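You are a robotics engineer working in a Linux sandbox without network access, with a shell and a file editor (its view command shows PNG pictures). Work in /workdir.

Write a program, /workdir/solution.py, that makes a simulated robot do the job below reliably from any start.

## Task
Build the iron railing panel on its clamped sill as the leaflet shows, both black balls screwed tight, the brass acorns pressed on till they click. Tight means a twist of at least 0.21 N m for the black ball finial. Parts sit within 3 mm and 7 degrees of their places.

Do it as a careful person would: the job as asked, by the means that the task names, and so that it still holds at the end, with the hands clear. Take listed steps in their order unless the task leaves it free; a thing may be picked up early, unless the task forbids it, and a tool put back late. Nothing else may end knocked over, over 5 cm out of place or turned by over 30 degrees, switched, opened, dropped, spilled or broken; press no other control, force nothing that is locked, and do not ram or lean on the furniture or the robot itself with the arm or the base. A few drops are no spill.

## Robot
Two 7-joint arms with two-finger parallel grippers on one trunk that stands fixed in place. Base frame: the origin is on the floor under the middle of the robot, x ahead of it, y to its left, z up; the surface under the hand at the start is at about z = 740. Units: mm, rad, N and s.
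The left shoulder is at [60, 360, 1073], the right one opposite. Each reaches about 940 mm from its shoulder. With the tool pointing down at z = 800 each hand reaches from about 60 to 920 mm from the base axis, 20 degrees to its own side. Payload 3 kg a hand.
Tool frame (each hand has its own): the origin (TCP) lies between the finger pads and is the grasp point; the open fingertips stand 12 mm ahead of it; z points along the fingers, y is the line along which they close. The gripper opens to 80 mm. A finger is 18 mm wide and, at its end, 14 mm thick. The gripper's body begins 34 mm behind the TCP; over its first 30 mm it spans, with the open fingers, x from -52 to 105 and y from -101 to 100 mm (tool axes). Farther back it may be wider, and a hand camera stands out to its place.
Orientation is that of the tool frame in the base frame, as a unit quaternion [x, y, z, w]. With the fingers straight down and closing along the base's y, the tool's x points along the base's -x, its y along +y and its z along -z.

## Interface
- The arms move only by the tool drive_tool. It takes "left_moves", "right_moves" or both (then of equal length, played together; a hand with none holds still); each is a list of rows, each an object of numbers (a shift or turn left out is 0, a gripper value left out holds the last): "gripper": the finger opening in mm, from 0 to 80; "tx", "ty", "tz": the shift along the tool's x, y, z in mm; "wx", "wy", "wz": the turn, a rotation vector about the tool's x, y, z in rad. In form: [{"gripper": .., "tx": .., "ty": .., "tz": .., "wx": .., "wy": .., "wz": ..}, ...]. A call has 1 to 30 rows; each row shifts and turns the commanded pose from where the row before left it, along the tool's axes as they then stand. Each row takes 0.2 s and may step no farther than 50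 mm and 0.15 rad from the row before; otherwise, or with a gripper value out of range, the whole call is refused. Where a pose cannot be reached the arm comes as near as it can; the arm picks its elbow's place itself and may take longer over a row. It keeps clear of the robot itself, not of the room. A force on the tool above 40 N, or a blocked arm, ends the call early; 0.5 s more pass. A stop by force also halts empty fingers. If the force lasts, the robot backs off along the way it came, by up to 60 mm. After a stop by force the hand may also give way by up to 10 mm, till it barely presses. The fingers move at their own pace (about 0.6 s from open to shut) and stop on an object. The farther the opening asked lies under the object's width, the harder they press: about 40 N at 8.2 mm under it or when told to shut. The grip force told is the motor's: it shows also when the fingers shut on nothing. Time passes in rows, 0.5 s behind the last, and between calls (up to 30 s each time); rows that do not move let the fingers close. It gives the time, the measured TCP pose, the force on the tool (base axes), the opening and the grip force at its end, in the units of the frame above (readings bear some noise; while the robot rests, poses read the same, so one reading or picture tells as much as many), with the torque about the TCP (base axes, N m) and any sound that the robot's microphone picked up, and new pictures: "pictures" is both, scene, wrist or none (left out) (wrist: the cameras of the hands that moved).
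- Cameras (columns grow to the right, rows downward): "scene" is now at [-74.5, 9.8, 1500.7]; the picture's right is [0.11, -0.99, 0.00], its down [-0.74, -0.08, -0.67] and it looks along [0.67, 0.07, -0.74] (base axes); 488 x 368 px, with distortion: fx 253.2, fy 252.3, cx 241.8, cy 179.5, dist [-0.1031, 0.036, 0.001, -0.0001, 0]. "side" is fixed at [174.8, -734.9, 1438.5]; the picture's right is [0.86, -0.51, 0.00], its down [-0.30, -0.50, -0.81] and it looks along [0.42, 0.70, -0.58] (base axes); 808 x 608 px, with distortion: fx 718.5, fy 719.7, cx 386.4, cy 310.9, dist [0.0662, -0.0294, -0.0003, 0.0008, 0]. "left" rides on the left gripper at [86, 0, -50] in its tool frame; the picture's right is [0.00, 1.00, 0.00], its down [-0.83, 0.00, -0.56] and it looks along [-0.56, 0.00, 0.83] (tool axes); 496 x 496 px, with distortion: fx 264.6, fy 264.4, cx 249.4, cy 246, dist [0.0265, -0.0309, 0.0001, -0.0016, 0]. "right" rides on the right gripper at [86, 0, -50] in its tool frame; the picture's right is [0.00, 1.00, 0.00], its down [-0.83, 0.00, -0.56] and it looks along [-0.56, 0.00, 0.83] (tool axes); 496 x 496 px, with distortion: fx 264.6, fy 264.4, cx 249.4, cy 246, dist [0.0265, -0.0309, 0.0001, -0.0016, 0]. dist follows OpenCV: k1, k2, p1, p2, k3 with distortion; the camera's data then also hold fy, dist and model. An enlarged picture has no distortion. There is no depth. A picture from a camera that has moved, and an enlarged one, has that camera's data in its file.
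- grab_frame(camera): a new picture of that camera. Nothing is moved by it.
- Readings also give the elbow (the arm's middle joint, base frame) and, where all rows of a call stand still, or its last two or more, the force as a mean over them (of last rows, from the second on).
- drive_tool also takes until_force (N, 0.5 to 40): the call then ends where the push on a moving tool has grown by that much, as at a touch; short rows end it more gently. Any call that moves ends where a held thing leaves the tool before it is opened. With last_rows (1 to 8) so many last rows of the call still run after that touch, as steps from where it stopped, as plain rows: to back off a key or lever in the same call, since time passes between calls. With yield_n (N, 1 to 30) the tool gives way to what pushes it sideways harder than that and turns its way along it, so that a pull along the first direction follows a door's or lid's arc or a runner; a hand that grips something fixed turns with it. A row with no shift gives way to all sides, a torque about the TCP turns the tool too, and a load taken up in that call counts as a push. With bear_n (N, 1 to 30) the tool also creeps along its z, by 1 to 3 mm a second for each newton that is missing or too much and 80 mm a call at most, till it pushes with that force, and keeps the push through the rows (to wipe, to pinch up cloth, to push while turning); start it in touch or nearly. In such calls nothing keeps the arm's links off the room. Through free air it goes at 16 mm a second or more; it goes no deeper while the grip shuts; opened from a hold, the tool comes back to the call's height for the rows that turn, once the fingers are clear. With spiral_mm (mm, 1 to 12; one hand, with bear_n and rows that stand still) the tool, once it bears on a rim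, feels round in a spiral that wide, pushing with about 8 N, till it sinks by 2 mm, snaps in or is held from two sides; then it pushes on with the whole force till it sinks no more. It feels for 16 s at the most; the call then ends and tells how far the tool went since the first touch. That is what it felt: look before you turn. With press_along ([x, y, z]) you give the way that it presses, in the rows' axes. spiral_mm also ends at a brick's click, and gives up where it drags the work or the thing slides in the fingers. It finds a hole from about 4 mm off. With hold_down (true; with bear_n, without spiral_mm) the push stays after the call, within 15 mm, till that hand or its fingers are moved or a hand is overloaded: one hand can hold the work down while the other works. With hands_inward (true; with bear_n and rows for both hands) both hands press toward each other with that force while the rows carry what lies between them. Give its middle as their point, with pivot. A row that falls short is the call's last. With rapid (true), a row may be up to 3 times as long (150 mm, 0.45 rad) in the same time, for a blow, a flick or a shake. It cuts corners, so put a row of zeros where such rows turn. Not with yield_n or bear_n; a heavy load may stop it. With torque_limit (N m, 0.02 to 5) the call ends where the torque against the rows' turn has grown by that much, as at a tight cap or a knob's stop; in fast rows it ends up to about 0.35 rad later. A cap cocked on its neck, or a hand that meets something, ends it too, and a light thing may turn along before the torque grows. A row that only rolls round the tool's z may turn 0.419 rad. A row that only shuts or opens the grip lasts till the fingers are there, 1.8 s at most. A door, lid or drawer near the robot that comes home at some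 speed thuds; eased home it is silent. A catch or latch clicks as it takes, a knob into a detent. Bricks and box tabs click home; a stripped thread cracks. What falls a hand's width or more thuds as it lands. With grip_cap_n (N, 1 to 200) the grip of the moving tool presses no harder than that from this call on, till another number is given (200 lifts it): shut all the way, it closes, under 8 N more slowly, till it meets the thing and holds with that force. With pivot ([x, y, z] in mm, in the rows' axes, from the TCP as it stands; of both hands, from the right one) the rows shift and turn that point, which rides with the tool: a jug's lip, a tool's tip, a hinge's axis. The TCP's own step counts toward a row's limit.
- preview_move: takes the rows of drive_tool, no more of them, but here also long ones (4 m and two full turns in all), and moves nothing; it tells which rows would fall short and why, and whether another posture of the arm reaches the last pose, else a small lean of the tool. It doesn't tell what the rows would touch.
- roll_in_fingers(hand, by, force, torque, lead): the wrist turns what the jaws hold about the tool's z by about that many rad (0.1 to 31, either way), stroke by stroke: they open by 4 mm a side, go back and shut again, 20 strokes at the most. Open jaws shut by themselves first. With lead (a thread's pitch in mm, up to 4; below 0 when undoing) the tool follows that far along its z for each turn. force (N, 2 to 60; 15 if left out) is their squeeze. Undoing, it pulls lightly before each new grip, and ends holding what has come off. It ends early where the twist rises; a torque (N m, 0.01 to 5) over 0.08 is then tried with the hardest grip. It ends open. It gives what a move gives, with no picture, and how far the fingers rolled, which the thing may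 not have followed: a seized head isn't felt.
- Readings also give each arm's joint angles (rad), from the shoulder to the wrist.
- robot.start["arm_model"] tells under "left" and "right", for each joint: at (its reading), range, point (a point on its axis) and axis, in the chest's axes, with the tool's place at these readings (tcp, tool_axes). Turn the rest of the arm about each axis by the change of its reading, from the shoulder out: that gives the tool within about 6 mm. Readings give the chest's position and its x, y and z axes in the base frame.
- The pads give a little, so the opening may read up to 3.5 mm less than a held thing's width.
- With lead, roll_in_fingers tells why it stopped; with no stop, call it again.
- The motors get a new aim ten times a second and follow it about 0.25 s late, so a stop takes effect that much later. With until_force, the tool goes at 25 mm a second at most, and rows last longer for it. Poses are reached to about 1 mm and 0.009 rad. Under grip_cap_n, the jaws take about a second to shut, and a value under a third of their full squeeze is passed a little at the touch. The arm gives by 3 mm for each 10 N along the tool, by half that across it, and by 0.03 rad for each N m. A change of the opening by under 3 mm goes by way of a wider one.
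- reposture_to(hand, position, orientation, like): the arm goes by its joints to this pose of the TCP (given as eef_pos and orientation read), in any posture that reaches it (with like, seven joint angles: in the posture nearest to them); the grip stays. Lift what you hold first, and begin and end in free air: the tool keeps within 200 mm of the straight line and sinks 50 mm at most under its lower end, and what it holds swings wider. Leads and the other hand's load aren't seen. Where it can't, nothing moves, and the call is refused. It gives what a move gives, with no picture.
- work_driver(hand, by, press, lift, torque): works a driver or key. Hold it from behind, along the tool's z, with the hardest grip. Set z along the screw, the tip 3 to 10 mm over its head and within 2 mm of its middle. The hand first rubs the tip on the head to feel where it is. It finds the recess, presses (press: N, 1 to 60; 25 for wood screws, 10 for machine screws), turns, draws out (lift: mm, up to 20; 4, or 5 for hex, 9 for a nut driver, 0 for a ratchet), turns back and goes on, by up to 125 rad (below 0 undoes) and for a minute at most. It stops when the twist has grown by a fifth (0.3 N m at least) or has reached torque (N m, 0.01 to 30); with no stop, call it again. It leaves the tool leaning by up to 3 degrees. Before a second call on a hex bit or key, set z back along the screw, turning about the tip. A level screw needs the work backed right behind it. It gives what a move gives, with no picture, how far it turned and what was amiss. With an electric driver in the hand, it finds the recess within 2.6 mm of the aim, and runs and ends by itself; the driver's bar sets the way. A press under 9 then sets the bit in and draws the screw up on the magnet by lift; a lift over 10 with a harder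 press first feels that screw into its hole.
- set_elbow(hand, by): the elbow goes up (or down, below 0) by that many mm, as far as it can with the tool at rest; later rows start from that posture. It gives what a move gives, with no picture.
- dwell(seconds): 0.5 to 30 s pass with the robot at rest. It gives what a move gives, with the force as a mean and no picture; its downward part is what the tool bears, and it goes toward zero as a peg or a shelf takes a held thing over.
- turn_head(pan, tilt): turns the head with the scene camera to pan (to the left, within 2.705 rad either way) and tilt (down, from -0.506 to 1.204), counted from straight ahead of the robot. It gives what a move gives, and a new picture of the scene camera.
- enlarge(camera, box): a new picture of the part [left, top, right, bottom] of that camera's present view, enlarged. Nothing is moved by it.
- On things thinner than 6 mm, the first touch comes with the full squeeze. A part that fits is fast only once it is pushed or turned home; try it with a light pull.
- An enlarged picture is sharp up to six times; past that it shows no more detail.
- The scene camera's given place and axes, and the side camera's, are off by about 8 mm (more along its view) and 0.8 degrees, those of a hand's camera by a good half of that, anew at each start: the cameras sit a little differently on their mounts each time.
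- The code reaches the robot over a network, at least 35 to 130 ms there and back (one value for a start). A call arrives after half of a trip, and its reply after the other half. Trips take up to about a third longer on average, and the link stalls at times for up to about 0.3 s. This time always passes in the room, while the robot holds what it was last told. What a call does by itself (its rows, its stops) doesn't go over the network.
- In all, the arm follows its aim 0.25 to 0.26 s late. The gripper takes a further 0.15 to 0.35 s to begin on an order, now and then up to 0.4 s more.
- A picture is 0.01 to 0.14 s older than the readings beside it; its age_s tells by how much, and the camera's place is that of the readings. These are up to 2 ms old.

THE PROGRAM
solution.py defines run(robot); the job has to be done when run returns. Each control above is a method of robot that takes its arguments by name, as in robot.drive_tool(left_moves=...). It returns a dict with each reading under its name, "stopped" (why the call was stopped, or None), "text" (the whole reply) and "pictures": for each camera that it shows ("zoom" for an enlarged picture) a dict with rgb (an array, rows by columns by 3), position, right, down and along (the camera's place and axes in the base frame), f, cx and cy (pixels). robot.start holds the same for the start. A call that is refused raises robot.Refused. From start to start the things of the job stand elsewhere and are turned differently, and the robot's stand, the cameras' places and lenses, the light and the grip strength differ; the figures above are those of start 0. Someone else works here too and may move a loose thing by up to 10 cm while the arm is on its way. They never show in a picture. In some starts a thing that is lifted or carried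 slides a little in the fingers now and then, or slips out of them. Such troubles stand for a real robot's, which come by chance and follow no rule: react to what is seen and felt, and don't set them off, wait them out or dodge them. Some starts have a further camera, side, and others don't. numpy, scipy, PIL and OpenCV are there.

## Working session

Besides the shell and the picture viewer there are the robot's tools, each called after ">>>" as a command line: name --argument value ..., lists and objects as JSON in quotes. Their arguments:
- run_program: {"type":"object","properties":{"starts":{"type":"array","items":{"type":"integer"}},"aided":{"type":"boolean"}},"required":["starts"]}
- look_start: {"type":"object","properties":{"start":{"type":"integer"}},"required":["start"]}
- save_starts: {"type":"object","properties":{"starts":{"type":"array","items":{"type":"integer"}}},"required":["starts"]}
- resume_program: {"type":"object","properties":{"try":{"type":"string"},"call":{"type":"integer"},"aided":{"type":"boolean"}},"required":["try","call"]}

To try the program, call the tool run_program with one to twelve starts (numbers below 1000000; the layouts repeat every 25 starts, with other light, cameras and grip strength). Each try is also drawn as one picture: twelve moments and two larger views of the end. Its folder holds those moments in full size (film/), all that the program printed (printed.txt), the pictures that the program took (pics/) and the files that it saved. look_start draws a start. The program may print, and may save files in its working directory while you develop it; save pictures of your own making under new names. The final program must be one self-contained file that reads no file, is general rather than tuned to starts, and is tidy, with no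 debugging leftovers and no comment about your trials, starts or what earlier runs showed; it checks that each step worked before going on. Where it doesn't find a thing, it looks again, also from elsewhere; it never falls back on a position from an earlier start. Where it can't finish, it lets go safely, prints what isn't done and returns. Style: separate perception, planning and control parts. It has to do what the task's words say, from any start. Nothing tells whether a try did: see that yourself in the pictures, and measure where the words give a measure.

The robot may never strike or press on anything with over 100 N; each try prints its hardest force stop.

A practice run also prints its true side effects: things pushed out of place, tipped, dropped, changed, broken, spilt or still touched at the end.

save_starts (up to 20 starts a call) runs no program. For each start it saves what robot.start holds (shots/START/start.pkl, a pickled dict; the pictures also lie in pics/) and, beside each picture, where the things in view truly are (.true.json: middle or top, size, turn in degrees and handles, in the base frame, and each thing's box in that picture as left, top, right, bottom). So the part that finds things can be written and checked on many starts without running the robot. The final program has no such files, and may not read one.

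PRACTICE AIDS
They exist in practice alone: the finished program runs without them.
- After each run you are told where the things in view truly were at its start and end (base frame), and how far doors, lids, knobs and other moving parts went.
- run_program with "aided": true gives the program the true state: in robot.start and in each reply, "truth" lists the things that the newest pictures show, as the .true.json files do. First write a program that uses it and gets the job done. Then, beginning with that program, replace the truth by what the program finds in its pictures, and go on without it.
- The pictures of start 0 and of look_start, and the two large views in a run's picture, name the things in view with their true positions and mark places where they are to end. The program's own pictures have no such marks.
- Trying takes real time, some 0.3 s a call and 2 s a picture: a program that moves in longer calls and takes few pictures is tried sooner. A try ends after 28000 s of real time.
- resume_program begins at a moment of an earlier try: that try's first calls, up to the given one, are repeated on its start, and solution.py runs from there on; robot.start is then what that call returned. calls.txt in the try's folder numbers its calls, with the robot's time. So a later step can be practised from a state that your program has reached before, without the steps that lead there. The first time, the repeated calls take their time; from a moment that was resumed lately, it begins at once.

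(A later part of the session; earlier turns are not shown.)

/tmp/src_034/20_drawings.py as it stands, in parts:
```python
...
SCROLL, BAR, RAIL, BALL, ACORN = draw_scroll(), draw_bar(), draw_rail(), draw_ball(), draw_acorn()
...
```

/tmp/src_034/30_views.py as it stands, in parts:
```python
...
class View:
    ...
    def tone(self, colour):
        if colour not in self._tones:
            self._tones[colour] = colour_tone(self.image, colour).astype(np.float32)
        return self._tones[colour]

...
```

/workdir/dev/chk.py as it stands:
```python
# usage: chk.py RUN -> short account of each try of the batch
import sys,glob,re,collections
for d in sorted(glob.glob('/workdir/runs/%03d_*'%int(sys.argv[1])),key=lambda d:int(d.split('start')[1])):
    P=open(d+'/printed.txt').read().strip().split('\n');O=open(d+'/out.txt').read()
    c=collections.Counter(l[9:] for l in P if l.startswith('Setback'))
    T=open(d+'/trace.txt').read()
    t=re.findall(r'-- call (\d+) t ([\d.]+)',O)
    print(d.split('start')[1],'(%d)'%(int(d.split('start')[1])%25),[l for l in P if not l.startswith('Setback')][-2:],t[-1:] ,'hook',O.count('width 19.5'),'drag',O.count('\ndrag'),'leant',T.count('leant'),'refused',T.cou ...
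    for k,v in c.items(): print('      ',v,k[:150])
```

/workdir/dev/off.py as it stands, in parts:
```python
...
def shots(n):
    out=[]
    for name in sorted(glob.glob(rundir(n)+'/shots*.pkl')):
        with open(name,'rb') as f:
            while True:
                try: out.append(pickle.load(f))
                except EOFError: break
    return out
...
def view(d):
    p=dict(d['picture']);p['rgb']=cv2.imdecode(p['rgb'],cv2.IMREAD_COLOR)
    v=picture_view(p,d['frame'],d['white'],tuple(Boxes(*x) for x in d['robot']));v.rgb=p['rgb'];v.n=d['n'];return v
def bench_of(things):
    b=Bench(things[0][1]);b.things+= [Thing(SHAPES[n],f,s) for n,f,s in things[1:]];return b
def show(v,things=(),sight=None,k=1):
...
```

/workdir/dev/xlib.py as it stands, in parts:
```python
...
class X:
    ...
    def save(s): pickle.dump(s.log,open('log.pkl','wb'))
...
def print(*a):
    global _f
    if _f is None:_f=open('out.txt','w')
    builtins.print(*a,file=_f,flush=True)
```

```bash
cd /workdir; python3 dev/chk.py 34; head -60 runs/034_start597/out.txt | cut -c1-200; grep -n "TROUBLE" -B12 runs/034_start597/out.txt | sed -n 1,60p | cut -c1-200
```

```text
69 (19) ['The panel is built.'] [('894', '1713.3')] hook 0 drag 0 leant 0 refused 0 thud 0 Traceback 0
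       1 the scroll cannot be put in as it is held.
       1 the scroll has slipped in the right hand.
79 (4) ['The panel is built.'] [('890', '1727.8')] hook 0 drag 0 leant 0 refused 0 thud 0 Traceback 0
82 (7) ['The panel is built.'] [('869', '1680.1')] hook 0 drag 0 leant 0 refused 0 thud 0 Traceback 0
       1 the fingers did not close on the ball as they should.
86 (11) ['The panel is built.'] [('867', '1696.3')] hook 0 drag 0 leant 0 refused 0 thud 0 Traceback 0
87 (12) ['The panel is built.'] [('871', '1685.6')] hook 0 drag 0 leant 0 refused 1 thud 0 Traceback 0
       2 the fingers did not close on the rail as they should.
93 (18) ['The panel is built.'] [('876', '1673.3')] hook 0 drag 0 leant 0 refused 0 thud 0 Traceback 0
       1 the rail is no longer where it was.
       1 the scroll is no longer where it was.
99 (24) ['The panel is built.'] [('936', '1754.3')] hook 0 drag 0 leant 0 refused 5 thud 1 Traceback 0
       1 the acorn has slipped in the right hand.
       1 the ball has slipped in the left hand.
       1 the acorn could not be made out in the fingers.
506 (6) ['The panel is built.'] [('818', '1594.1')] hook 0 drag 0 leant 0 refused 0 thud 0 Traceback 0
585 (10) ['The panel is built.'] [('890', '1750.8')] hook 0 drag 1 leant 0 refused 0 thud 0 Traceback 0
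590 (15) ['The panel is built.'] [('874', '1693.3')] hook 0 drag 0 leant 0 refused 2 thud 0 Traceback 0
596 (21) ['The panel is built.'] [('918', '1776.8')] hook 1 drag 0 leant 0 refused 3 thud 0 Traceback 0
597 (22) ['Not done: 2 x bar, 2 x post, 1 x rail, 2 x ball, 3 x acorn not fitted.'] [('724', '1037.5')] hook 0 drag 0 leant 0 refused 0 thud 0 Traceback 0
       11 a bar was not found.
leaflet [275.9   68.22   0.  ] 0.01 1.00 0.97
rack [-12.62 331.49   0.  ] 0.01 1.00 0.85
sill right 0.8288289308547974 [ 469.2 -126.4  740. ] 1.2975731600306517e-15
calibration right (array([  0.61,  -2.66, -10.18]), array([ 6.52, -9.59,  2.59]), array([ 464.8 , -130.  ,  741.13]), -2.1438862486554076, 0.1444710365634162)
sill left 0.8151363730430603 [ 458.8  -131.2   741.13] -0.002143886248655394
calibration left (array([ 3.38,  4.92, -7.39]), array([-5.77, -6.03,  6.43]), array([ 465.26, -130.3 ,  739.1 ]), -3.6763371369723314, 0.08581010315328853)
leaflet [278.36  69.02   0.  ] 0.001 0.12 0.86
rack [-10.59 334.99   0.  ] -0.002 0.50 0.82
block [  21.92 -334.55    0.  ] -0.002 0.64 0.95
batten [-133.31 -111.95    0.  ] -0.001 0.79 0.66
batten [-122.65  112.47    0.  ] -0.006 0.66 0.52
  found? rail [-168.33   42.91    4.65] 0.64 0.73
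  found? rail [-169.45   10.05    7.51] 0.50 0.64
  found? rail [-171.21  -41.35   11.97] 0.56 0.63
  found? ball [-102.08  348.41   19.  ] 0.59 0.92
  found? ball [-174.4   376.36   19.  ] 1.00 0.89
  found? ball [  39.19 -458.26   19.  ] 1.00 0.50
  found? acorn [ 104.85 -201.96   21.3 ] 0.40 0.93
  found? acorn [ 182.41 -293.05   21.3 ] 0.70 0.90
  found? acorn [-97.91   5.32  21.3 ] 0.78 0.87
  found? scroll [-124.57 -461.15    7.63] 0.55 0.89
  found? scroll [  69.84 -478.62    8.34] 1.00 0.86
  found? scroll [ 110.3  -111.02    7.49] 0.66 0.85
  found? scroll [ -55.68 -155.28    9.75] 0.71 0.83
-- call 60 t 76.0 real 159 cpu 25
inspect scroll [17, 18, 19] 0.98 0.80 [ -55.91 -155.7    10.3 ] (0.6796708380944267, 0.00606259788995259)
transfer scroll [ -55.91 -155.7    10.3 ] -> table [ 185.5  -425.      7.75] right width 16 cost 3.11 leans 0.14 0.00
still there scroll 20 1.00 0.97 0.3
grip scroll right short 0.8 gap 15.8 of 16.0 [ 0.3  0.2 -0.2] lean 0.14
set down scroll [ 185.5  -425.      7.75] short 0.8
inspect scroll [21, 22] 1.00 0.85 [ 209.67 -424.63    7.75] (0.4798968907939076, 0.0008565909695501777)
-- call 94 t 152.9 real 246 cpu 31
inspect scroll [23, 24, 25] 1.00 0.53 [ 110.32 -110.76    7.75] (0.20276379673833142, 0.0024633213774124937)
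  again 1.00 0.53 [ 110.32 -110.76    7.75]
  perch scroll [   0.  -150.    28.8] 0.51 0.00
  perch scroll [   0.  -150.    28.8] 0.55 0.00
  perch scroll [   0.  -112.5   28.8] 0.53 0.00
  perch scroll [   0.  -112.5   28.8] 0.54 0.00
  perch scroll [  0.  -75.   28.8] 0.51 0.00
  perch scroll [  0.  -75.   28.8] 0.52 0.00
  perch scroll [  0.  -37.5  28.8] 0.52 0.00
  perch scroll [  0.  -37.5  28.8] 0.51 0.00
  perch scroll [ 0.   0.  28.8] 0.49 0.00
  perch scroll [ 0.   0.  28.8] 0.45 0.03
  perch scroll [  61.86 -291.49   28.  ] 1.00 0.03
  perch scroll [  61.86 -291.49   28.  ] 1.00 0.02
  found? scroll [  97.85 -138.4     9.52] 1.00 0.86
-- call 117 t 190.0 real 290 cpu 38
inspect scroll [28, 29, 30] 1.00 0.67 [  97.7  -139.05    7.75] (2.2926682756807417, 0.0166626304285418)
  again 1.00 0.67 [  97.7  -139.05    7.75]
transfer scroll [  97.7  -139.05    7.75] -> table [ 256.22 -212.75    7.75] right width 52 cost 3.30 leans 0.00 0.00
still there scroll 31 1.00 0.70 0.7
grip scroll right short -1.0 gap 51.9 of 52.0 [-0.5 -0.7  0.5] lean 0.00
set down scroll [ 256.22 -212.75    7.75] short -0.1
inspect scroll [32, 33, 34] 1.00 0.77 [ 235.47 -224.48    7.75] (0.7214985496916089, 0.002055507704342108)
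-- call 159 t 261.0 real 350 cpu 49
-- call 159 t 261.0 real 355 cpu 52
transfer scroll [ 235.47 -224.48    7.75] -> seat [  0.  112.5  28.8] right width 52 cost 3.92 leans 0.26 1.31
still there scroll 35 1.00 0.87 0.5
grip scroll right short 0.3 gap 51.4 of 52.0 [-0.2 -0.4 -0.5] lean 0.26
110-inspect bar [82, 83, 84] 0.86 0.51 [ 40.01 395.5   95.  ] (0.6870552318962515, 0.0)
111-  again 0.98 0.20 [ 10.95 427.24  30.93]
112-  perch bar [  0.  150.   28.8] 0.01 0.00
113-  perch bar [ 39.48 275.05  28.  ] 0.59 0.13
114-  perch bar [ 39.48 275.05  28.  ] 0.59 0.13
115-  perch bar [  0.  150.   28.8] 0.14 0.00
116-  perch bar [ 39.48 275.05  28.  ] 0.35 0.14
117-  perch bar [ 39.48 275.05  28.  ] 0.35 0.14
118--- call 458 t 709.2 real 678 cpu 84
119-  perch bar [  0.  150.   28.8] 0.17 0.00
120-  perch bar [ 39.48 275.05  28.  ] 0.24 0.17
121-  perch bar [ 39.48 275.05  28.  ] 0.24 0.17
122:TROUBLE a bar was not found 482 
123--- call 482 t 737.5 real 710 cpu 86
124-  perch bar [  0.  150.   28.8] 0.13 0.00
125-  perch bar [ 39.48 275.05  28.  ] 0.24 0.19
126-  perch bar [ 39.48 275.05  28.  ] 0.24 0.19
127:TROUBLE a bar was not found 506 
128--- call 506 t 767.5 real 740 cpu 89
129-  perch bar [  0.  150.   28.8] 0.13 0.00
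130-  perch bar [ 39.48 275.05  28.  ] 0.22 0.14
131-  perch bar [ 39.48 275.05  28.  ] 0.22 0.14
132:TROUBLE a bar was not found 530 
133--- call 530 t 798.2 real 769 cpu 92
134-  perch bar [  0.  150.   28.8] 0.16 0.00
135-  perch bar [ 39.48 275.05  28.  ] 0.25 0.19
136-  perch bar [ 39.48 275.05  28.  ] 0.25 0.19
137:TROUBLE a bar was not found 554 
138--- call 554 t 826.6 real 795 cpu 95
139-  perch bar [  0.  150.   28.8] 0.14 0.00
140-  perch bar [ 39.48 275.05  28.  ] 0.24 0.16
141-  perch bar [ 39.48 275.05  28.  ] 0.24 0.16
142:TROUBLE a bar was not found 578 
143--- call 578 t 853.9 real 821 cpu 97
144-  perch bar [  0.  150.   28.8] 0.13 0.00
145-  perch bar [ 39.48 275.05  28.  ] 0.24 0.19
146-  perch bar [ 39.48 275.05  28.  ] 0.24 0.19
147:TROUBLE a bar was not found 602 
148--- call 602 t 883.4 real 852 cpu 100
149-  perch bar [  0.  150.   28.8] 0.17 0.00
150-  perch bar [ 39.48 275.05  28.  ] 0.23 0.16
151-  perch bar [ 39.48 275.05  28.  ] 0.23 0.16
152:TROUBLE a bar was not found 626 
153--- call 626 t 911.5 real 881 cpu 103
154-  perch bar [  0.  150.   28.8] 0.16 0.00
155-  perch bar [ 39.48 275.05  28.  ] 0.24 0.14
156-  perch bar [ 39.48 275.05  28.  ] 0.24 0.14
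157:TROUBLE a bar was not found 650 
158--- call 650 t 940.7 real 908 cpu 106
159-  perch bar [  0.  150.   28.8] 0.16 0.00
160-  perch bar [ 39.48 275.05  28.  ] 0.24 0.19
161-  perch bar [ 39.48 275.05  28.  ] 0.24 0.19
162:TROUBLE a bar was not found 674 
163--- call 674 t 969.0 real 935 cpu 109
164-  perch bar [  0.  150.   28.8] 0.13 0.00
165-  perch bar [ 39.48 275.05  28.  ] 0.24 0.15
166-  perch bar [ 39.48 275.05  28.  ] 0.24 0.15
167:TROUBLE a bar was not found 698 
168--- call 698 t 999.8 real 962 cpu 112
169-  perch bar [  0.  150.   28.8] 0.13 0.00
```

```bash
cd /workdir; grep -n "TROUBLE" -B8 -A3 runs/034_start87/out.txt | cut -c1-220; grep -n "stopped.*40\|above\|stops so far" runs/034_start87/trace.txt | head -3 | cut -c1-600; cat src/30_views.py
```

```text
105--- call 448 t 704.7 real 659 cpu 43
106-review [86, 87] [('scroll', '0.47 0.97'), ('scroll', '0.58 0.99'), ('scroll', '0.60 0.98'), ('scroll', '0.48 0.97'), ('bar', '0.72 0.98'), ('bar', '0.70 0.98'), ('bar', '0.73 0.96'), ('post', '0.57 0.99'), ('post', '
107--- call 454 t 710.7 real 666 cpu 43
108--- call 454 t 710.7 real 666 cpu 43
109-inspect rail [88, 89, 90] 1.00 0.74 [-138.19  107.04   16.  ] (0.2361675693636481, 0.0004976498459608022)
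110-transfer rail [-138.19  107.04   16.  ] -> seat [ -0.   -0.  167.8] left width 25 cost 0.49 leans 0.00 0.00
111-still there rail 91 0.16 0.93 0.6
112-grip rail left short 5.1 gap 39.1 of 25.0 [-0.6  0.2  0.8] lean 0.00
113:TROUBLE the fingers did not close on the rail as they should 475 
114--- call 475 t 742.4 real 698 cpu 47
115-inspect rail [92, 93, 94] 0.98 0.71 [-137.96  107.12   16.  ] (0.30862432642465437, 0.0019090277164058647)
116-  again 0.98 0.71 [-137.96  107.12   16.  ]
117-transfer rail [-137.96  107.12   16.  ] -> seat [ -0.   -0.  167.8] right width 25 cost 0.83 leans 0.00 0.00
118-still there rail 95 0.19 0.91 0.4
119-grip rail right short 5.3 gap 38.7 of 25.0 [-0.1 -0.6  0.4] lean 0.00
120:TROUBLE the fingers did not close on the rail as they should 502 
121--- call 502 t 793.3 real 751 cpu 58
122-inspect rail [96, 97, 98] 0.99 0.68 [-138.12  107.06   16.  ] (0.12505467665647516, 0.0006595686164535068)
123-  again 0.99 0.68 [-138.12  107.09   16.  ]
473:473 696/1.7 740.0 drive_tool {'left_moves': 10, 'until_force': 5.0} ['stops so far: 1, the hardest at 40 N', 'stopped in row 10 (left hand): the force on the tool passed its limit at 40 N (the readings are from after the stop); the commanded pose is now the measured one', [477.4, 177.3, 764.2], [-0.6, 0.2, 0.8], 39.1, 0.1]
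474:474 697/0.5 740.8 drive_tool {'left_moves': [{'gripper': 39.0}]} ['stops so far: 1, the hardest at 40 N', [477.4, 177.3, 764.3], [-0.7, -0.6, 0.0], 38.9, 0.0]
475:475 698/1.0 742.4 drive_tool {'left_moves': 4} ['stops so far: 1, the hardest at 40 N', [477.4, 177.2, 807.7], [0.7, -0.6, 0.2], 38.9, 0.1]
# ======================================================================
# Perception: pictures and outlines
# ======================================================================

CAMERA_TILT = np.arctan2(0.5623, 0.8269)
CAMERA_MOUNT = pose((86, 0, -50), axes_from((-np.sin(CAMERA_TILT), 0, np.cos(CAMERA_TILT)),
                                            (-np.cos(CAMERA_TILT), 0, -np.sin(CAMERA_TILT))))


def colour_tone(image, colour):
    """Below 0 where a picture, scaled so that the table is white, shows this colour."""
    r, g, b = np.moveaxis(image, -1, 0)
    if colour == "iron":
        return np.maximum((r - 0.55 * np.minimum(b, 0.9) - 0.2) / 0.1, (g - 1.35 * r - 0.07) / 0.05)
    if colour == "brass":
        return (b - 0.62 * g + 0.04) / 0.12
    if colour == "walnut":
        return np.maximum(g - 0.68, 2 * (b - 0.97 * r)) / 0.12
    return np.maximum(1.17 * r - b, 0.6 - r) / 0.12


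class View:
    """A picture with its camera. `image` is scaled so that the bare table is (1, 1, 1);
    `robot` holds the robot's boxes at that moment: all of them, and the dark ones."""

    def __init__(self, image, frame, lens, distortion=(0, 0, 0, 0, 0), valid=None, robot=None):
        self.image, self.frame, self.robot = image, frame, robot
        self.lens = np.array(lens, float)
        self.distortion = np.array(distortion, float)
        self.height, self.width = image.shape[:2]
        self.valid = np.ones((self.height, self.width), bool) if valid is None else valid
        self._tones = {}

    @property
    def eye(self):
        return self.frame[:3, 3]

    def tone(self, colour):
        if colour not in self._tones:
            self._tones[colour] = colour_tone(self.image, colour).astype(np.float32)
        return self._tones[colour]

    def depth(self, points):
        return (np.asarray(points) - self.eye) @ self.frame[:3, 2]

    def scale(self, point):
        """Pixels per mm at that point."""
        return self.lens[0] / max(self.depth(point), 1.0)

    def project(self, points):
        local = (np.asarray(points, float) - self.eye) @ self.frame[:3, :3]
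        flat = local[..., :2] / np.maximum(local[..., 2:], 1.0)
        if self.distortion.any():
            k1, k2, p1, p2, _ = self.distortion
            x, y = flat[..., 0], flat[..., 1]
            square = np.minimum(x * x + y * y, 2.0)
            gain = 1 + k1 * square + k2 * square ** 2
            flat = np.stack([x * gain + 2 * p1 * x * y + p2 * (square + 2 * x * x),
                             y * gain + p1 * (square + 2 * y * y) + 2 * p2 * x * y], axis=-1)
        return flat * self.lens[:2] + self.lens[2:]

    def shows(self, points, border=0):
        pixels = self.project(points)
        inside = (pixels >= border) & (pixels <= (self.width - 1 - border, self.height - 1 - border))
        return inside.all(axis=-1) & (self.depth(points) > 10)

    def rays(self, pixels):
        fx, fy, cx, cy = self.lens
        flat = cv2.undistortPoints(np.array(pixels, float).reshape(-1, 1, 2),
                                   np.array([[fx, 0, cx], [0, fy, cy], [0, 0, 1]]), self.distortion).reshape(-1, 2)
        rays = np.c_[flat, np.ones(len(flat))] @ self.frame[:3, :3].T
        return rays / np.linalg.norm(rays, axis=1, keepdims=True)

    def flattened(self, centre, half, pixel):
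        """The level plane through `centre` as a camera at the same place would see it looking
        straight down: columns run along x, rows against y, `pixel` mm apart."""
        columns, rows = (int(round(h / pixel)) for h in np.broadcast_to(half, 2))
        x, y = np.meshgrid(np.arange(-columns, columns + 1) * pixel, np.arange(rows, -rows - 1, -1) * pixel)
        points = np.stack([x, y, np.zeros_like(x)], axis=-1) + centre
        pixels = self.project(points).astype(np.float32)
        spread = 0.4 * pixel * self.scale(centre)
        image = cv2.GaussianBlur(self.image, (0, 0), spread) if 0.6 < spread < 6 else self.image
        image = cv2.remap(image, pixels[..., 0], pixels[..., 1], cv2.INTER_LINEAR)
        focal = (self.eye[2] - centre[2]) / pixel
        offset = (self.eye - centre) / pixel
        return View(image, pose(self.eye, np.diag([1.0, -1.0, -1.0])),
                    (focal, focal, columns + offset[0], rows - offset[1]), valid=self.shows(points, 1),
                    robot=self.robot)

    def paint(self, canvas, pieces, frame, value=255, zoom=1):
        """Fills the outlines of convex pieces; returns each one's corners in order round it."""
        points = apply(frame, np.vstack(pieces))
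        ahead = self.depth(points) > 5
        pixels = np.clip((self.project(points) + 0.5) * zoom - 0.5, -30000, 30000).astype(np.float32)
        rings, first = [], 0
        for piece in pieces:
            mine = slice(first, first + len(piece))
            first += len(piece)
            order = cv2.convexHull(pixels[mine], returnPoints=False)[:, 0] if ahead[mine].all() else []
            if len(order):
                cv2.fillConvexPoly(canvas, np.round(pixels[mine][order] * 16).astype(np.int32), value, cv2.LINE_8, 4)
            rings.append(piece[order])
        return rings

    def silhouette(self, shape, frame):
        """The share of each pixel that the shape covers."""
        canvas = np.zeros((self.height * 3, self.width * 3), np.uint8)
        self.paint(canvas, shape.pieces + shape.rough, frame, zoom=3)
        return cv2.resize(canvas, (self.width, self.height), interpolation=cv2.INTER_AREA).astype(np.float32) / 255

    def distances(self, boxes, stride=4):
        """For each pixel the distance to the nearest box, from rays `stride` pixels apart."""
        columns, rows = -(-self.width // stride), -(-self.height // stride)
        grid = np.stack(np.meshgrid(np.arange(columns), np.arange(rows)), axis=-1) * stride + (stride - 1) / 2
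        nearest = ray_hits(self.eye, self.rays(grid), boxes).reshape(rows, columns).astype(np.float32)
        nearest = cv2.erode(nearest, cv2.getStructuringElement(cv2.MORPH_CROSS, (3, 3)))
        return np.repeat(np.repeat(nearest, stride, axis=0), stride, axis=1)[:self.height, :self.width]


def ray_hits(eye, rays, boxes):
    """How far each ray goes before it enters a box."""
    nearest = np.full(len(rays), 1e6)
    size, offset = boxes.half + boxes.radius[:, None], boxes.centre - eye
    bound, distance = (size ** 2).sum(axis=1), (offset ** 2).sum(axis=1)
    ray, box = np.nonzero((distance - np.maximum(rays @ offset.T, 0) ** 2 < bound))
    start = -np.einsum("mi,mij->mj", offset, boxes.axes)[box]
    way = np.einsum("pi,pij->pj", rays[ray], boxes.axes[box])
    way[np.abs(way) < 1e-9] = 1e-9
    one, two = (-size[box] - start) / way, (size[box] - start) / way
    enter, leave = np.minimum(one, two).max(axis=1), np.maximum(one, two).min(axis=1)
    hit = (enter < leave) & (enter > 0)
    np.minimum.at(nearest, ray[hit], enter[hit])
    return nearest


@dataclass
class Sight:
    """A view, the pixels in it that can tell something about the thing looked for, and the
    boxes that this thing may stand in or behind."""
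    view: View
    open: np.ndarray
    screens: Boxes

    def evidence(self, colour):
        return np.clip(-self.view.tone(colour), -1, 1) * self.open

    def outline(self, shape, frame):
        points, normals = outline(self.view, shape, frame)
        way = apply(frame, points) - self.view.eye
        length = np.linalg.norm(way, axis=1)
        bare = ray_hits(self.view.eye, way / length[:, None], self.screens) > length - 1.0
        return points[bare], normals[bare]


def sample(image, pixels):
    pixels = np.asarray(pixels, np.float32)
    rows = pixels.reshape(len(pixels), -1, 2)
    values = cv2.remap(image, rows[..., 0], rows[..., 1], cv2.INTER_LINEAR, borderMode=cv2.BORDER_CONSTANT)
    return values.reshape(pixels.shape[:-1])


def outline(view, shape, frame):
    """Points of the shape that lie on its outline in the view, and the outward normals there."""
    canvas = np.zeros((view.height * 2, view.width * 2), np.uint8)
    rings = view.paint(canvas, shape.pieces + shape.rough, frame, zoom=2)[:len(shape.pieces)]
    rings = [ring for ring in rings if len(ring) > 2]
    if not rings:
        return np.zeros((0, 3)), np.zeros((0, 2))
    first, last = np.vstack(rings), np.vstack([np.roll(ring, -1, axis=0) for ring in rings])
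    way = view.project(apply(frame, last)) - view.project(apply(frame, first))
    length = np.linalg.norm(way, axis=1)
    spacing = max(2.5, view.scale(apply(frame, shape.middle)) * shape.reach / 45)
    count = np.minimum(np.round(length / spacing + 0.15), 200).astype(int)
    edge = np.repeat(np.arange(len(first)), count)
    if not len(edge):
        return np.zeros((0, 3)), np.zeros((0, 2))
    share = (np.arange(len(edge)) - np.repeat(np.cumsum(count) - count, count) + 0.5) / count[edge]
    points = first[edge] + share[:, None] * (last - first)[edge]
    normals = (way[:, ::-1] * (1, -1) / np.maximum(length, 1e-9)[:, None])[edge]
    pixels = view.project(apply(frame, points))
    clear = np.ones(len(points), bool)
    for out in (1.3, 2.6):
        clear &= sample(canvas, (pixels + out * normals) * 2 + 0.5) < 100
    return points[clear], normals[clear]


def find_edges(sight, colour, pixels, normals, reach):
    """For outline points: how far outward the colour's border lies, and which of them can be seen."""
    steps = np.arange(-reach - 3, reach + 4)
    line = pixels[:, None] + steps[None, :, None] * normals[:, None]
    aside = normals[:, None, ::-1] * (1, -1)
    tone = np.clip(sight.view.tone(colour), -1.6, 4.0)
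    profile = sum(sample(tone, line + k * aside) for k in (-1, 0, 1)) / 3
    open_line = sample(sight.open.astype(np.uint8) * 255, line) > 250
    seen = open_line[:, reach + 1:reach + 6].all(axis=1)
    rise = (profile[:, 4:] - profile[:, :-4] + 1.5 * (profile[:, 3:-1] - profile[:, 1:-3])) / 2.5
    inner = rise[:, 1:-1]
    usable = open_line[:, 5:-1] & open_line[:, 3:-3] & (inner >= rise[:, 2:]) & (inner >= rise[:, :-2])
    usable &= np.minimum(profile[:, :-6], profile[:, 1:-5]) < 0.4
    weight = np.where(usable, np.sqrt(np.maximum(inner, 0)), 0) * np.exp(-0.5 * (steps[3:-3] / (reach + 1)) ** 2)
    best = weight.argmax(axis=1)
    index = np.arange(len(pixels))
    a, b, c = rise[index, best], rise[index, best + 1], rise[index, best + 2]
    offset = best - reach + np.clip(0.5 * (a - c) / np.minimum(a - 2 * b + c, -1e-6), -0.5, 0.5)
    return np.where(seen & (b > 0.3) & (weight[index, best] > 0), offset, np.nan), seen


@dataclass
class Fit:
    """A pose, the share of the outline that could be seen, and how well that agrees, from 0 to 1."""
    frame: np.ndarray
    seen: float
    match: float

    def good(self, match, seen=0.1):
        return self.match >= match and self.seen >= seen


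def fit_outline(shape, frame, sights, freedom, farthest):
    """Moves the shape till its outlines lie on the colour's borders in all sights.

    `freedom` is a 6 x n matrix of the steps (shift and turn of the shape's middle, base axes)
    by which the true pose may well differ from the given one. Borders are looked for up to
    `farthest` mm off at first."""
    centre = apply(frame, shape.middle)

    def posed(amounts):
        step = freedom @ amounts
        return shifted(turned_about(frame, centre, step[3:]), step[:3])

    amounts = np.zeros(freedom.shape[1])
    for reach in [1.2 * farthest, *np.geomspace(1.2 * farthest, 1.2, int(4 + np.log2(farthest))), 1.2]:
        here, found = posed(amounts), []
        for sight in sights:
            points, normals = sight.outline(shape, here)
            if not len(points):
                continue
            scale = sight.view.scale(centre)
            pixels = sight.view.project(apply(here, points))
            offset, _ = find_edges(sight, shape.colour, pixels, normals, int(max(2, reach * scale)))
            ok = np.isfinite(offset)
            found.append((sight.view, points[ok], normals[ok], (pixels * normals).sum(axis=1)[ok] + offset[ok],
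                          max(0.6, 0.3 * reach * scale)))

        def misses(values):
            moved = posed(values)
            return np.concatenate([np.zeros(0)] + [((view.project(apply(moved, points)) * normals).sum(axis=1) - aims)
                                                   / spread for view, points, normals, aims, spread in found])

        for _ in range(3):
            miss = misses(amounts)
            slope = np.column_stack([(misses(amounts + 1e-3 * e) - miss) / 1e-3 for e in np.eye(len(amounts))])
            weight = 0.3 / (1 + miss ** 2) ** 1.5
            amounts = amounts - np.linalg.solve(slope.T @ (weight[:, None] * slope) + np.eye(len(amounts)),
                                                slope.T @ (weight * miss) + amounts)
    return judge(shape, posed(amounts), sights)


def judge(shape, frame, sights):
    shares, agree, count = [], 0, 0
    for sight in sights:
        points, normals = sight.outline(shape, frame)
        if not len(points):
            continue
        slack = max(1.6, sight.view.scale(apply(frame, shape.middle)) * (0.7 + shape.reach / 300))
        offset, seen = find_edges(sight, shape.colour, sight.view.project(apply(frame, points)), normals,
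                                  int(slack) + 1)
        shares.append(seen.mean())
        count += seen.sum()
        agree += np.nansum(1 / (1 + (offset / slack) ** 4))
    return Fit(frame, float(np.mean(shares or 0.0)), agree / max(count, 1))


def freedom_of(shift, turn, axes=None):
    """Steps of so many mm along, and rad about, three axes."""
    axes = np.eye(3) if axes is None else axes
    steps = np.zeros((6, 6))
    steps[:3, :3] = axes * np.broadcast_to(shift, 3)
    steps[3:, 3:] = axes * np.broadcast_to(turn, 3)
    return steps


def without_spin(freedom, shape, frame):
    """The same steps less the turn about the part's long axis, of which its outline tells little."""
    if shape is SCROLL:
        return freedom
    axis = frame[:3, 1 if shape is RAIL else 2]
    return np.vstack([freedom[:3], freedom[3:] - np.outer(axis, axis @ freedom[3:])])


def fit_either_way(shape, frame, sights, freedom):
    """The fit of a bar or post that may lie end for end, or slid along its length, from this pose."""
    flips = (np.eye(4), pose(EZ * SHOULDER, rotation(EX * np.pi)))
    fits = [fit_outline(shape, frame @ pose(EZ * slide) @ flip, sights, freedom, 5.0)
            for flip in flips for slide in (0, -8, 8, -16, 16, -24, 24)]
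    return max(fits, key=lambda fit: fit.match + judge(POST_ENDS if shape is POST else shape, fit.frame, sights).match)


def match_templates(shape, poses, flats, pixel, half):
    """The best (score, pose) of these poses when shifted by up to `half` mm along flattened sights."""
    best = (-1.0, None)
    masked, rim = (0.0, 60 / pixel) if shape is LEAFLET else (-0.5, max(1.5, 2.0 / pixel))
    evidence = [np.where(flat.open, flat.evidence(shape.colour), masked).astype(np.float32) for flat in flats]
    anchor = apply(poses[0], shape.middle)
    for frame in poses:
        score = 0
        for flat, signs in zip(flats, evidence):
            template, corner = template_of(flat.view, shape, frame, rim)
            spot = flat.view.project(np.r_[anchor[:2], flat.view.eye[2] - flat.view.lens[0] * pixel])
            origin = tuple(int(v) for v in np.round(spot - corner))
            score = score + cv2.filter2D(signs, -1, template, anchor=origin, borderType=cv2.BORDER_REPLICATE)
        score /= 2 * len(flats)
        row, column = (size // 2 for size in score.shape)
        span = int(half / pixel)
        _, peak, _, at = cv2.minMaxLoc(score[row - span:row + span + 1, column - span:column + span + 1])
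        if peak > best[0]:
            best = (peak, shifted(frame, np.r_[(np.array(at) - span) * (pixel, -pixel), 0]))
    return best


def template_of(view, shape, frame, rim):
    """The shape's silhouette with a negative rim round it, and the pixel of its top left corner."""
    points = apply(frame, shape.points)
    foot = np.r_[apply(frame, shape.middle)[:2], points[:, 2].min()]
    pixels = view.project(np.vstack([points, foot, foot + EZ * 30, foot - EZ * 30]))
    corner = np.floor(pixels.min(axis=0) - 2 * rim - 2)
    width, height = (np.ceil(pixels.max(axis=0) + 2 * rim + 2) - corner).astype(int)
    small = View(np.zeros((height, width), np.uint8), view.frame, view.lens - np.r_[0, 0, corner])
    inside = small.silhouette(shape, frame)
    away = cv2.distanceTransform((inside < 0.4).astype(np.uint8), cv2.DIST_L2, 3)
    around = ((away > 1.2) & (away <= 1.2 + rim)).astype(np.float32)
    return inside / inside.sum() - around / around.sum(), corner
```

```bash
cd /workdir/dev; sed -n 60,112p ../runs/034_start597/out.txt | cut -c1-170 | grep -v perch; cat > t44.py <<'E'
from t23 import *
S=shots((34,597))
out=[]
for n in map(int,sys.argv[1:]):
    d=S[n];v=view(d);b=bench_of(d['things'])
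    print(n,d['name'],d['white'],d['last_white'],v.image.shape)
    rgb=cv2.resize(v.rgb,(400,400));t=cv2.resize(np.clip(128+v.tone('iron')*60,0,255).astype('uint8'),(400,400))
    im=cv2.resize(show(v,[t_ for t_ in b.things if t_.shape in (BAR,SCROLL) and t_.state=='loose']),(400,400))
    out.append(np.vstack([rgb,np.dstack([t]*3),im]))
Image.fromarray(np.hstack(out)).save('../pics/m.png')
E
python3 t44.py 23 24 82 83 84
```

```text
grip scroll right short 0.3 gap 51.4 of 52.0 [-0.2 -0.4 -0.5] lean 0.26
held scroll [36, 37] 0.51 0.92 slide [-0.86  0.71  0.69] turn [11.79  8.46 -5.11]
insert scroll [  0.  112.5  28.8] short -0.6 [-0.9 -2.4  5.3] lean 1.30
seated? scroll [38, 39] 0.69 0.96 [-0.22  0.63  0.72] lean 0.011
-- call 192 t 313.0 real 395 cpu 54
inspect scroll [40, 41, 42] 1.00 0.68 [  70.27 -478.42    7.75] (0.40475035257219566, 0.0028779854449326884)
  again 1.00 0.68 [  70.27 -478.42    7.75]
transfer scroll [  70.27 -478.42    7.75] -> seat [  0.  -37.5  28.8] right width 52 cost 5.57 leans 0.00 1.57
still there scroll 43 1.00 0.71 0.5
grip scroll right short 0.2 gap 51.8 of 52.0 [0.7 0.5 0.2] lean 0.00
held scroll [44, 45] 0.65 0.87 slide [-1.95  0.64  1.32] turn [ -5.02  39.33 -17.02]
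insert scroll [  0.  -37.5  28.8] short -1.2 [ 1.6 -0.2  5. ] lean 1.53
seated? scroll [46, 47] 0.81 0.93 [-0.53  0.49  0.71] lean 0.009
-- call 237 t 384.5 real 460 cpu 60
inspect scroll [48, 49, 50] 1.00 0.75 [-124.2  -461.14    7.75] (0.33749912799317033, 0.0028753631305615795)
transfer scroll [-124.2  -461.14    7.75] -> seat [   0.  -112.5   28.8] right width 52 cost 8.05 leans 0.00 1.57
still there scroll 51 1.00 0.85 0.3
grip scroll right short 0.0 gap 51.7 of 52.0 [ 0.  -0.7  0. ] lean 0.00
held scroll [52, 53] 0.67 0.97 slide [-1.18  0.56  0.51] turn [  1.2  -18.79   4.73]
insert scroll [   0.  -112.5   28.8] short -0.8 [-2.2 -0.2  7. ] lean 1.59
seated? scroll [54, 55] 0.83 0.86 [0.82 0.17 1.64] lean 0.007
-- call 285 t 461.0 real 506 cpu 63
transfer scroll [ 209.67 -424.63    7.75] -> seat [ 0.  37.5 28.8] right width 52 cost 5.33 leans 0.26 1.31
still there scroll 56 1.00 0.80 0.7
grip scroll right short 0.2 gap 51.9 of 52.0 [-0.4 -0.4  0.4] lean 0.26
held scroll [57, 58] 0.54 0.90 slide [-1.27  0.66  0.69] turn [ -1.59  -4.76 -27.37]
insert scroll [ 0.  37.5 28.8] short -1.1 [-0.5 -0.2  2.6] lean 1.31
seated? scroll [59, 60] 0.69 0.96 [0.07 0.54 0.57] lean 0.011
-- call 317 t 509.7 real 536 cpu 64
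-- call 317 t 509.7 real 540 cpu 68
inspect bar [61, 62, 63] 0.95 0.62 [ 38.42 274.63  95.  ] (1.0899418691825065, 0.0)
  again 0.97 0.09 [ 58.37 302.07  49.54]
transfer bar [ 38.42 274.63  95.  ] -> seat [  0.  -75.   28.8] left width 14 cost 0.59 leans 0.00 0.00
still there bar 64 0.93 0.97 2.1
grip bar left short 0.1 gap 14.0 of 14.0 [ 0.4 -0.4  0. ] lean 0.00
held bar [65, 66] 0.36 0.93 slide [-0.41  0.55 -0.88] turn [ 1.07  3.1  -0.  ]
insert bar [  0.  -75.   28.8] short 1.1 [-0.8  0.7  4.7] lean 0.01
seated? bar [67, 68] 0.44 0.86 [-0.46 -0.21  0.99] lean 0.003
-- call 367 t 594.8 real 590 cpu 71
inspect bar [69, 70, 71] 0.94 0.53 [ 38.86 335.75  95.  ] (0.5966988724423089, 0.0)
  again 0.98 0.09 [ 35.72 329.58  50.53]
gone rail [-168.72   39.41    8.24] 0.2602040816326531 0.4212646880939617
  found? rail [-168.69   61.33    9.07] 0.26 0.67
gone rail [-166.89   61.53   22.94] 0.49815187808957634 0.27430306090790113
  found? rail [-167.41   33.99   14.99] 0.54 0.93
-- call 415 t 651.4 real 628 cpu 79
inspect bar [82, 83, 84] 0.86 0.51 [ 40.01 395.5   95.  ] (0.6870552318962515, 0.0)
  again 0.98 0.20 [ 10.95 427.24  30.93]
23 right [114.  99.  74.] [107.  93.  70.] (496, 496, 3)
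24 right [113.  98.  73.] [89. 77. 58.] (496, 496, 3)
82 left [116.  99.  76.] [96. 81. 61.] (496, 496, 3)
83 left [115.  98.  75.] [103.  87.  66.] (496, 496, 3)
84 left [115.  98.  75.] [97. 82. 62.] (496, 496, 3)
```

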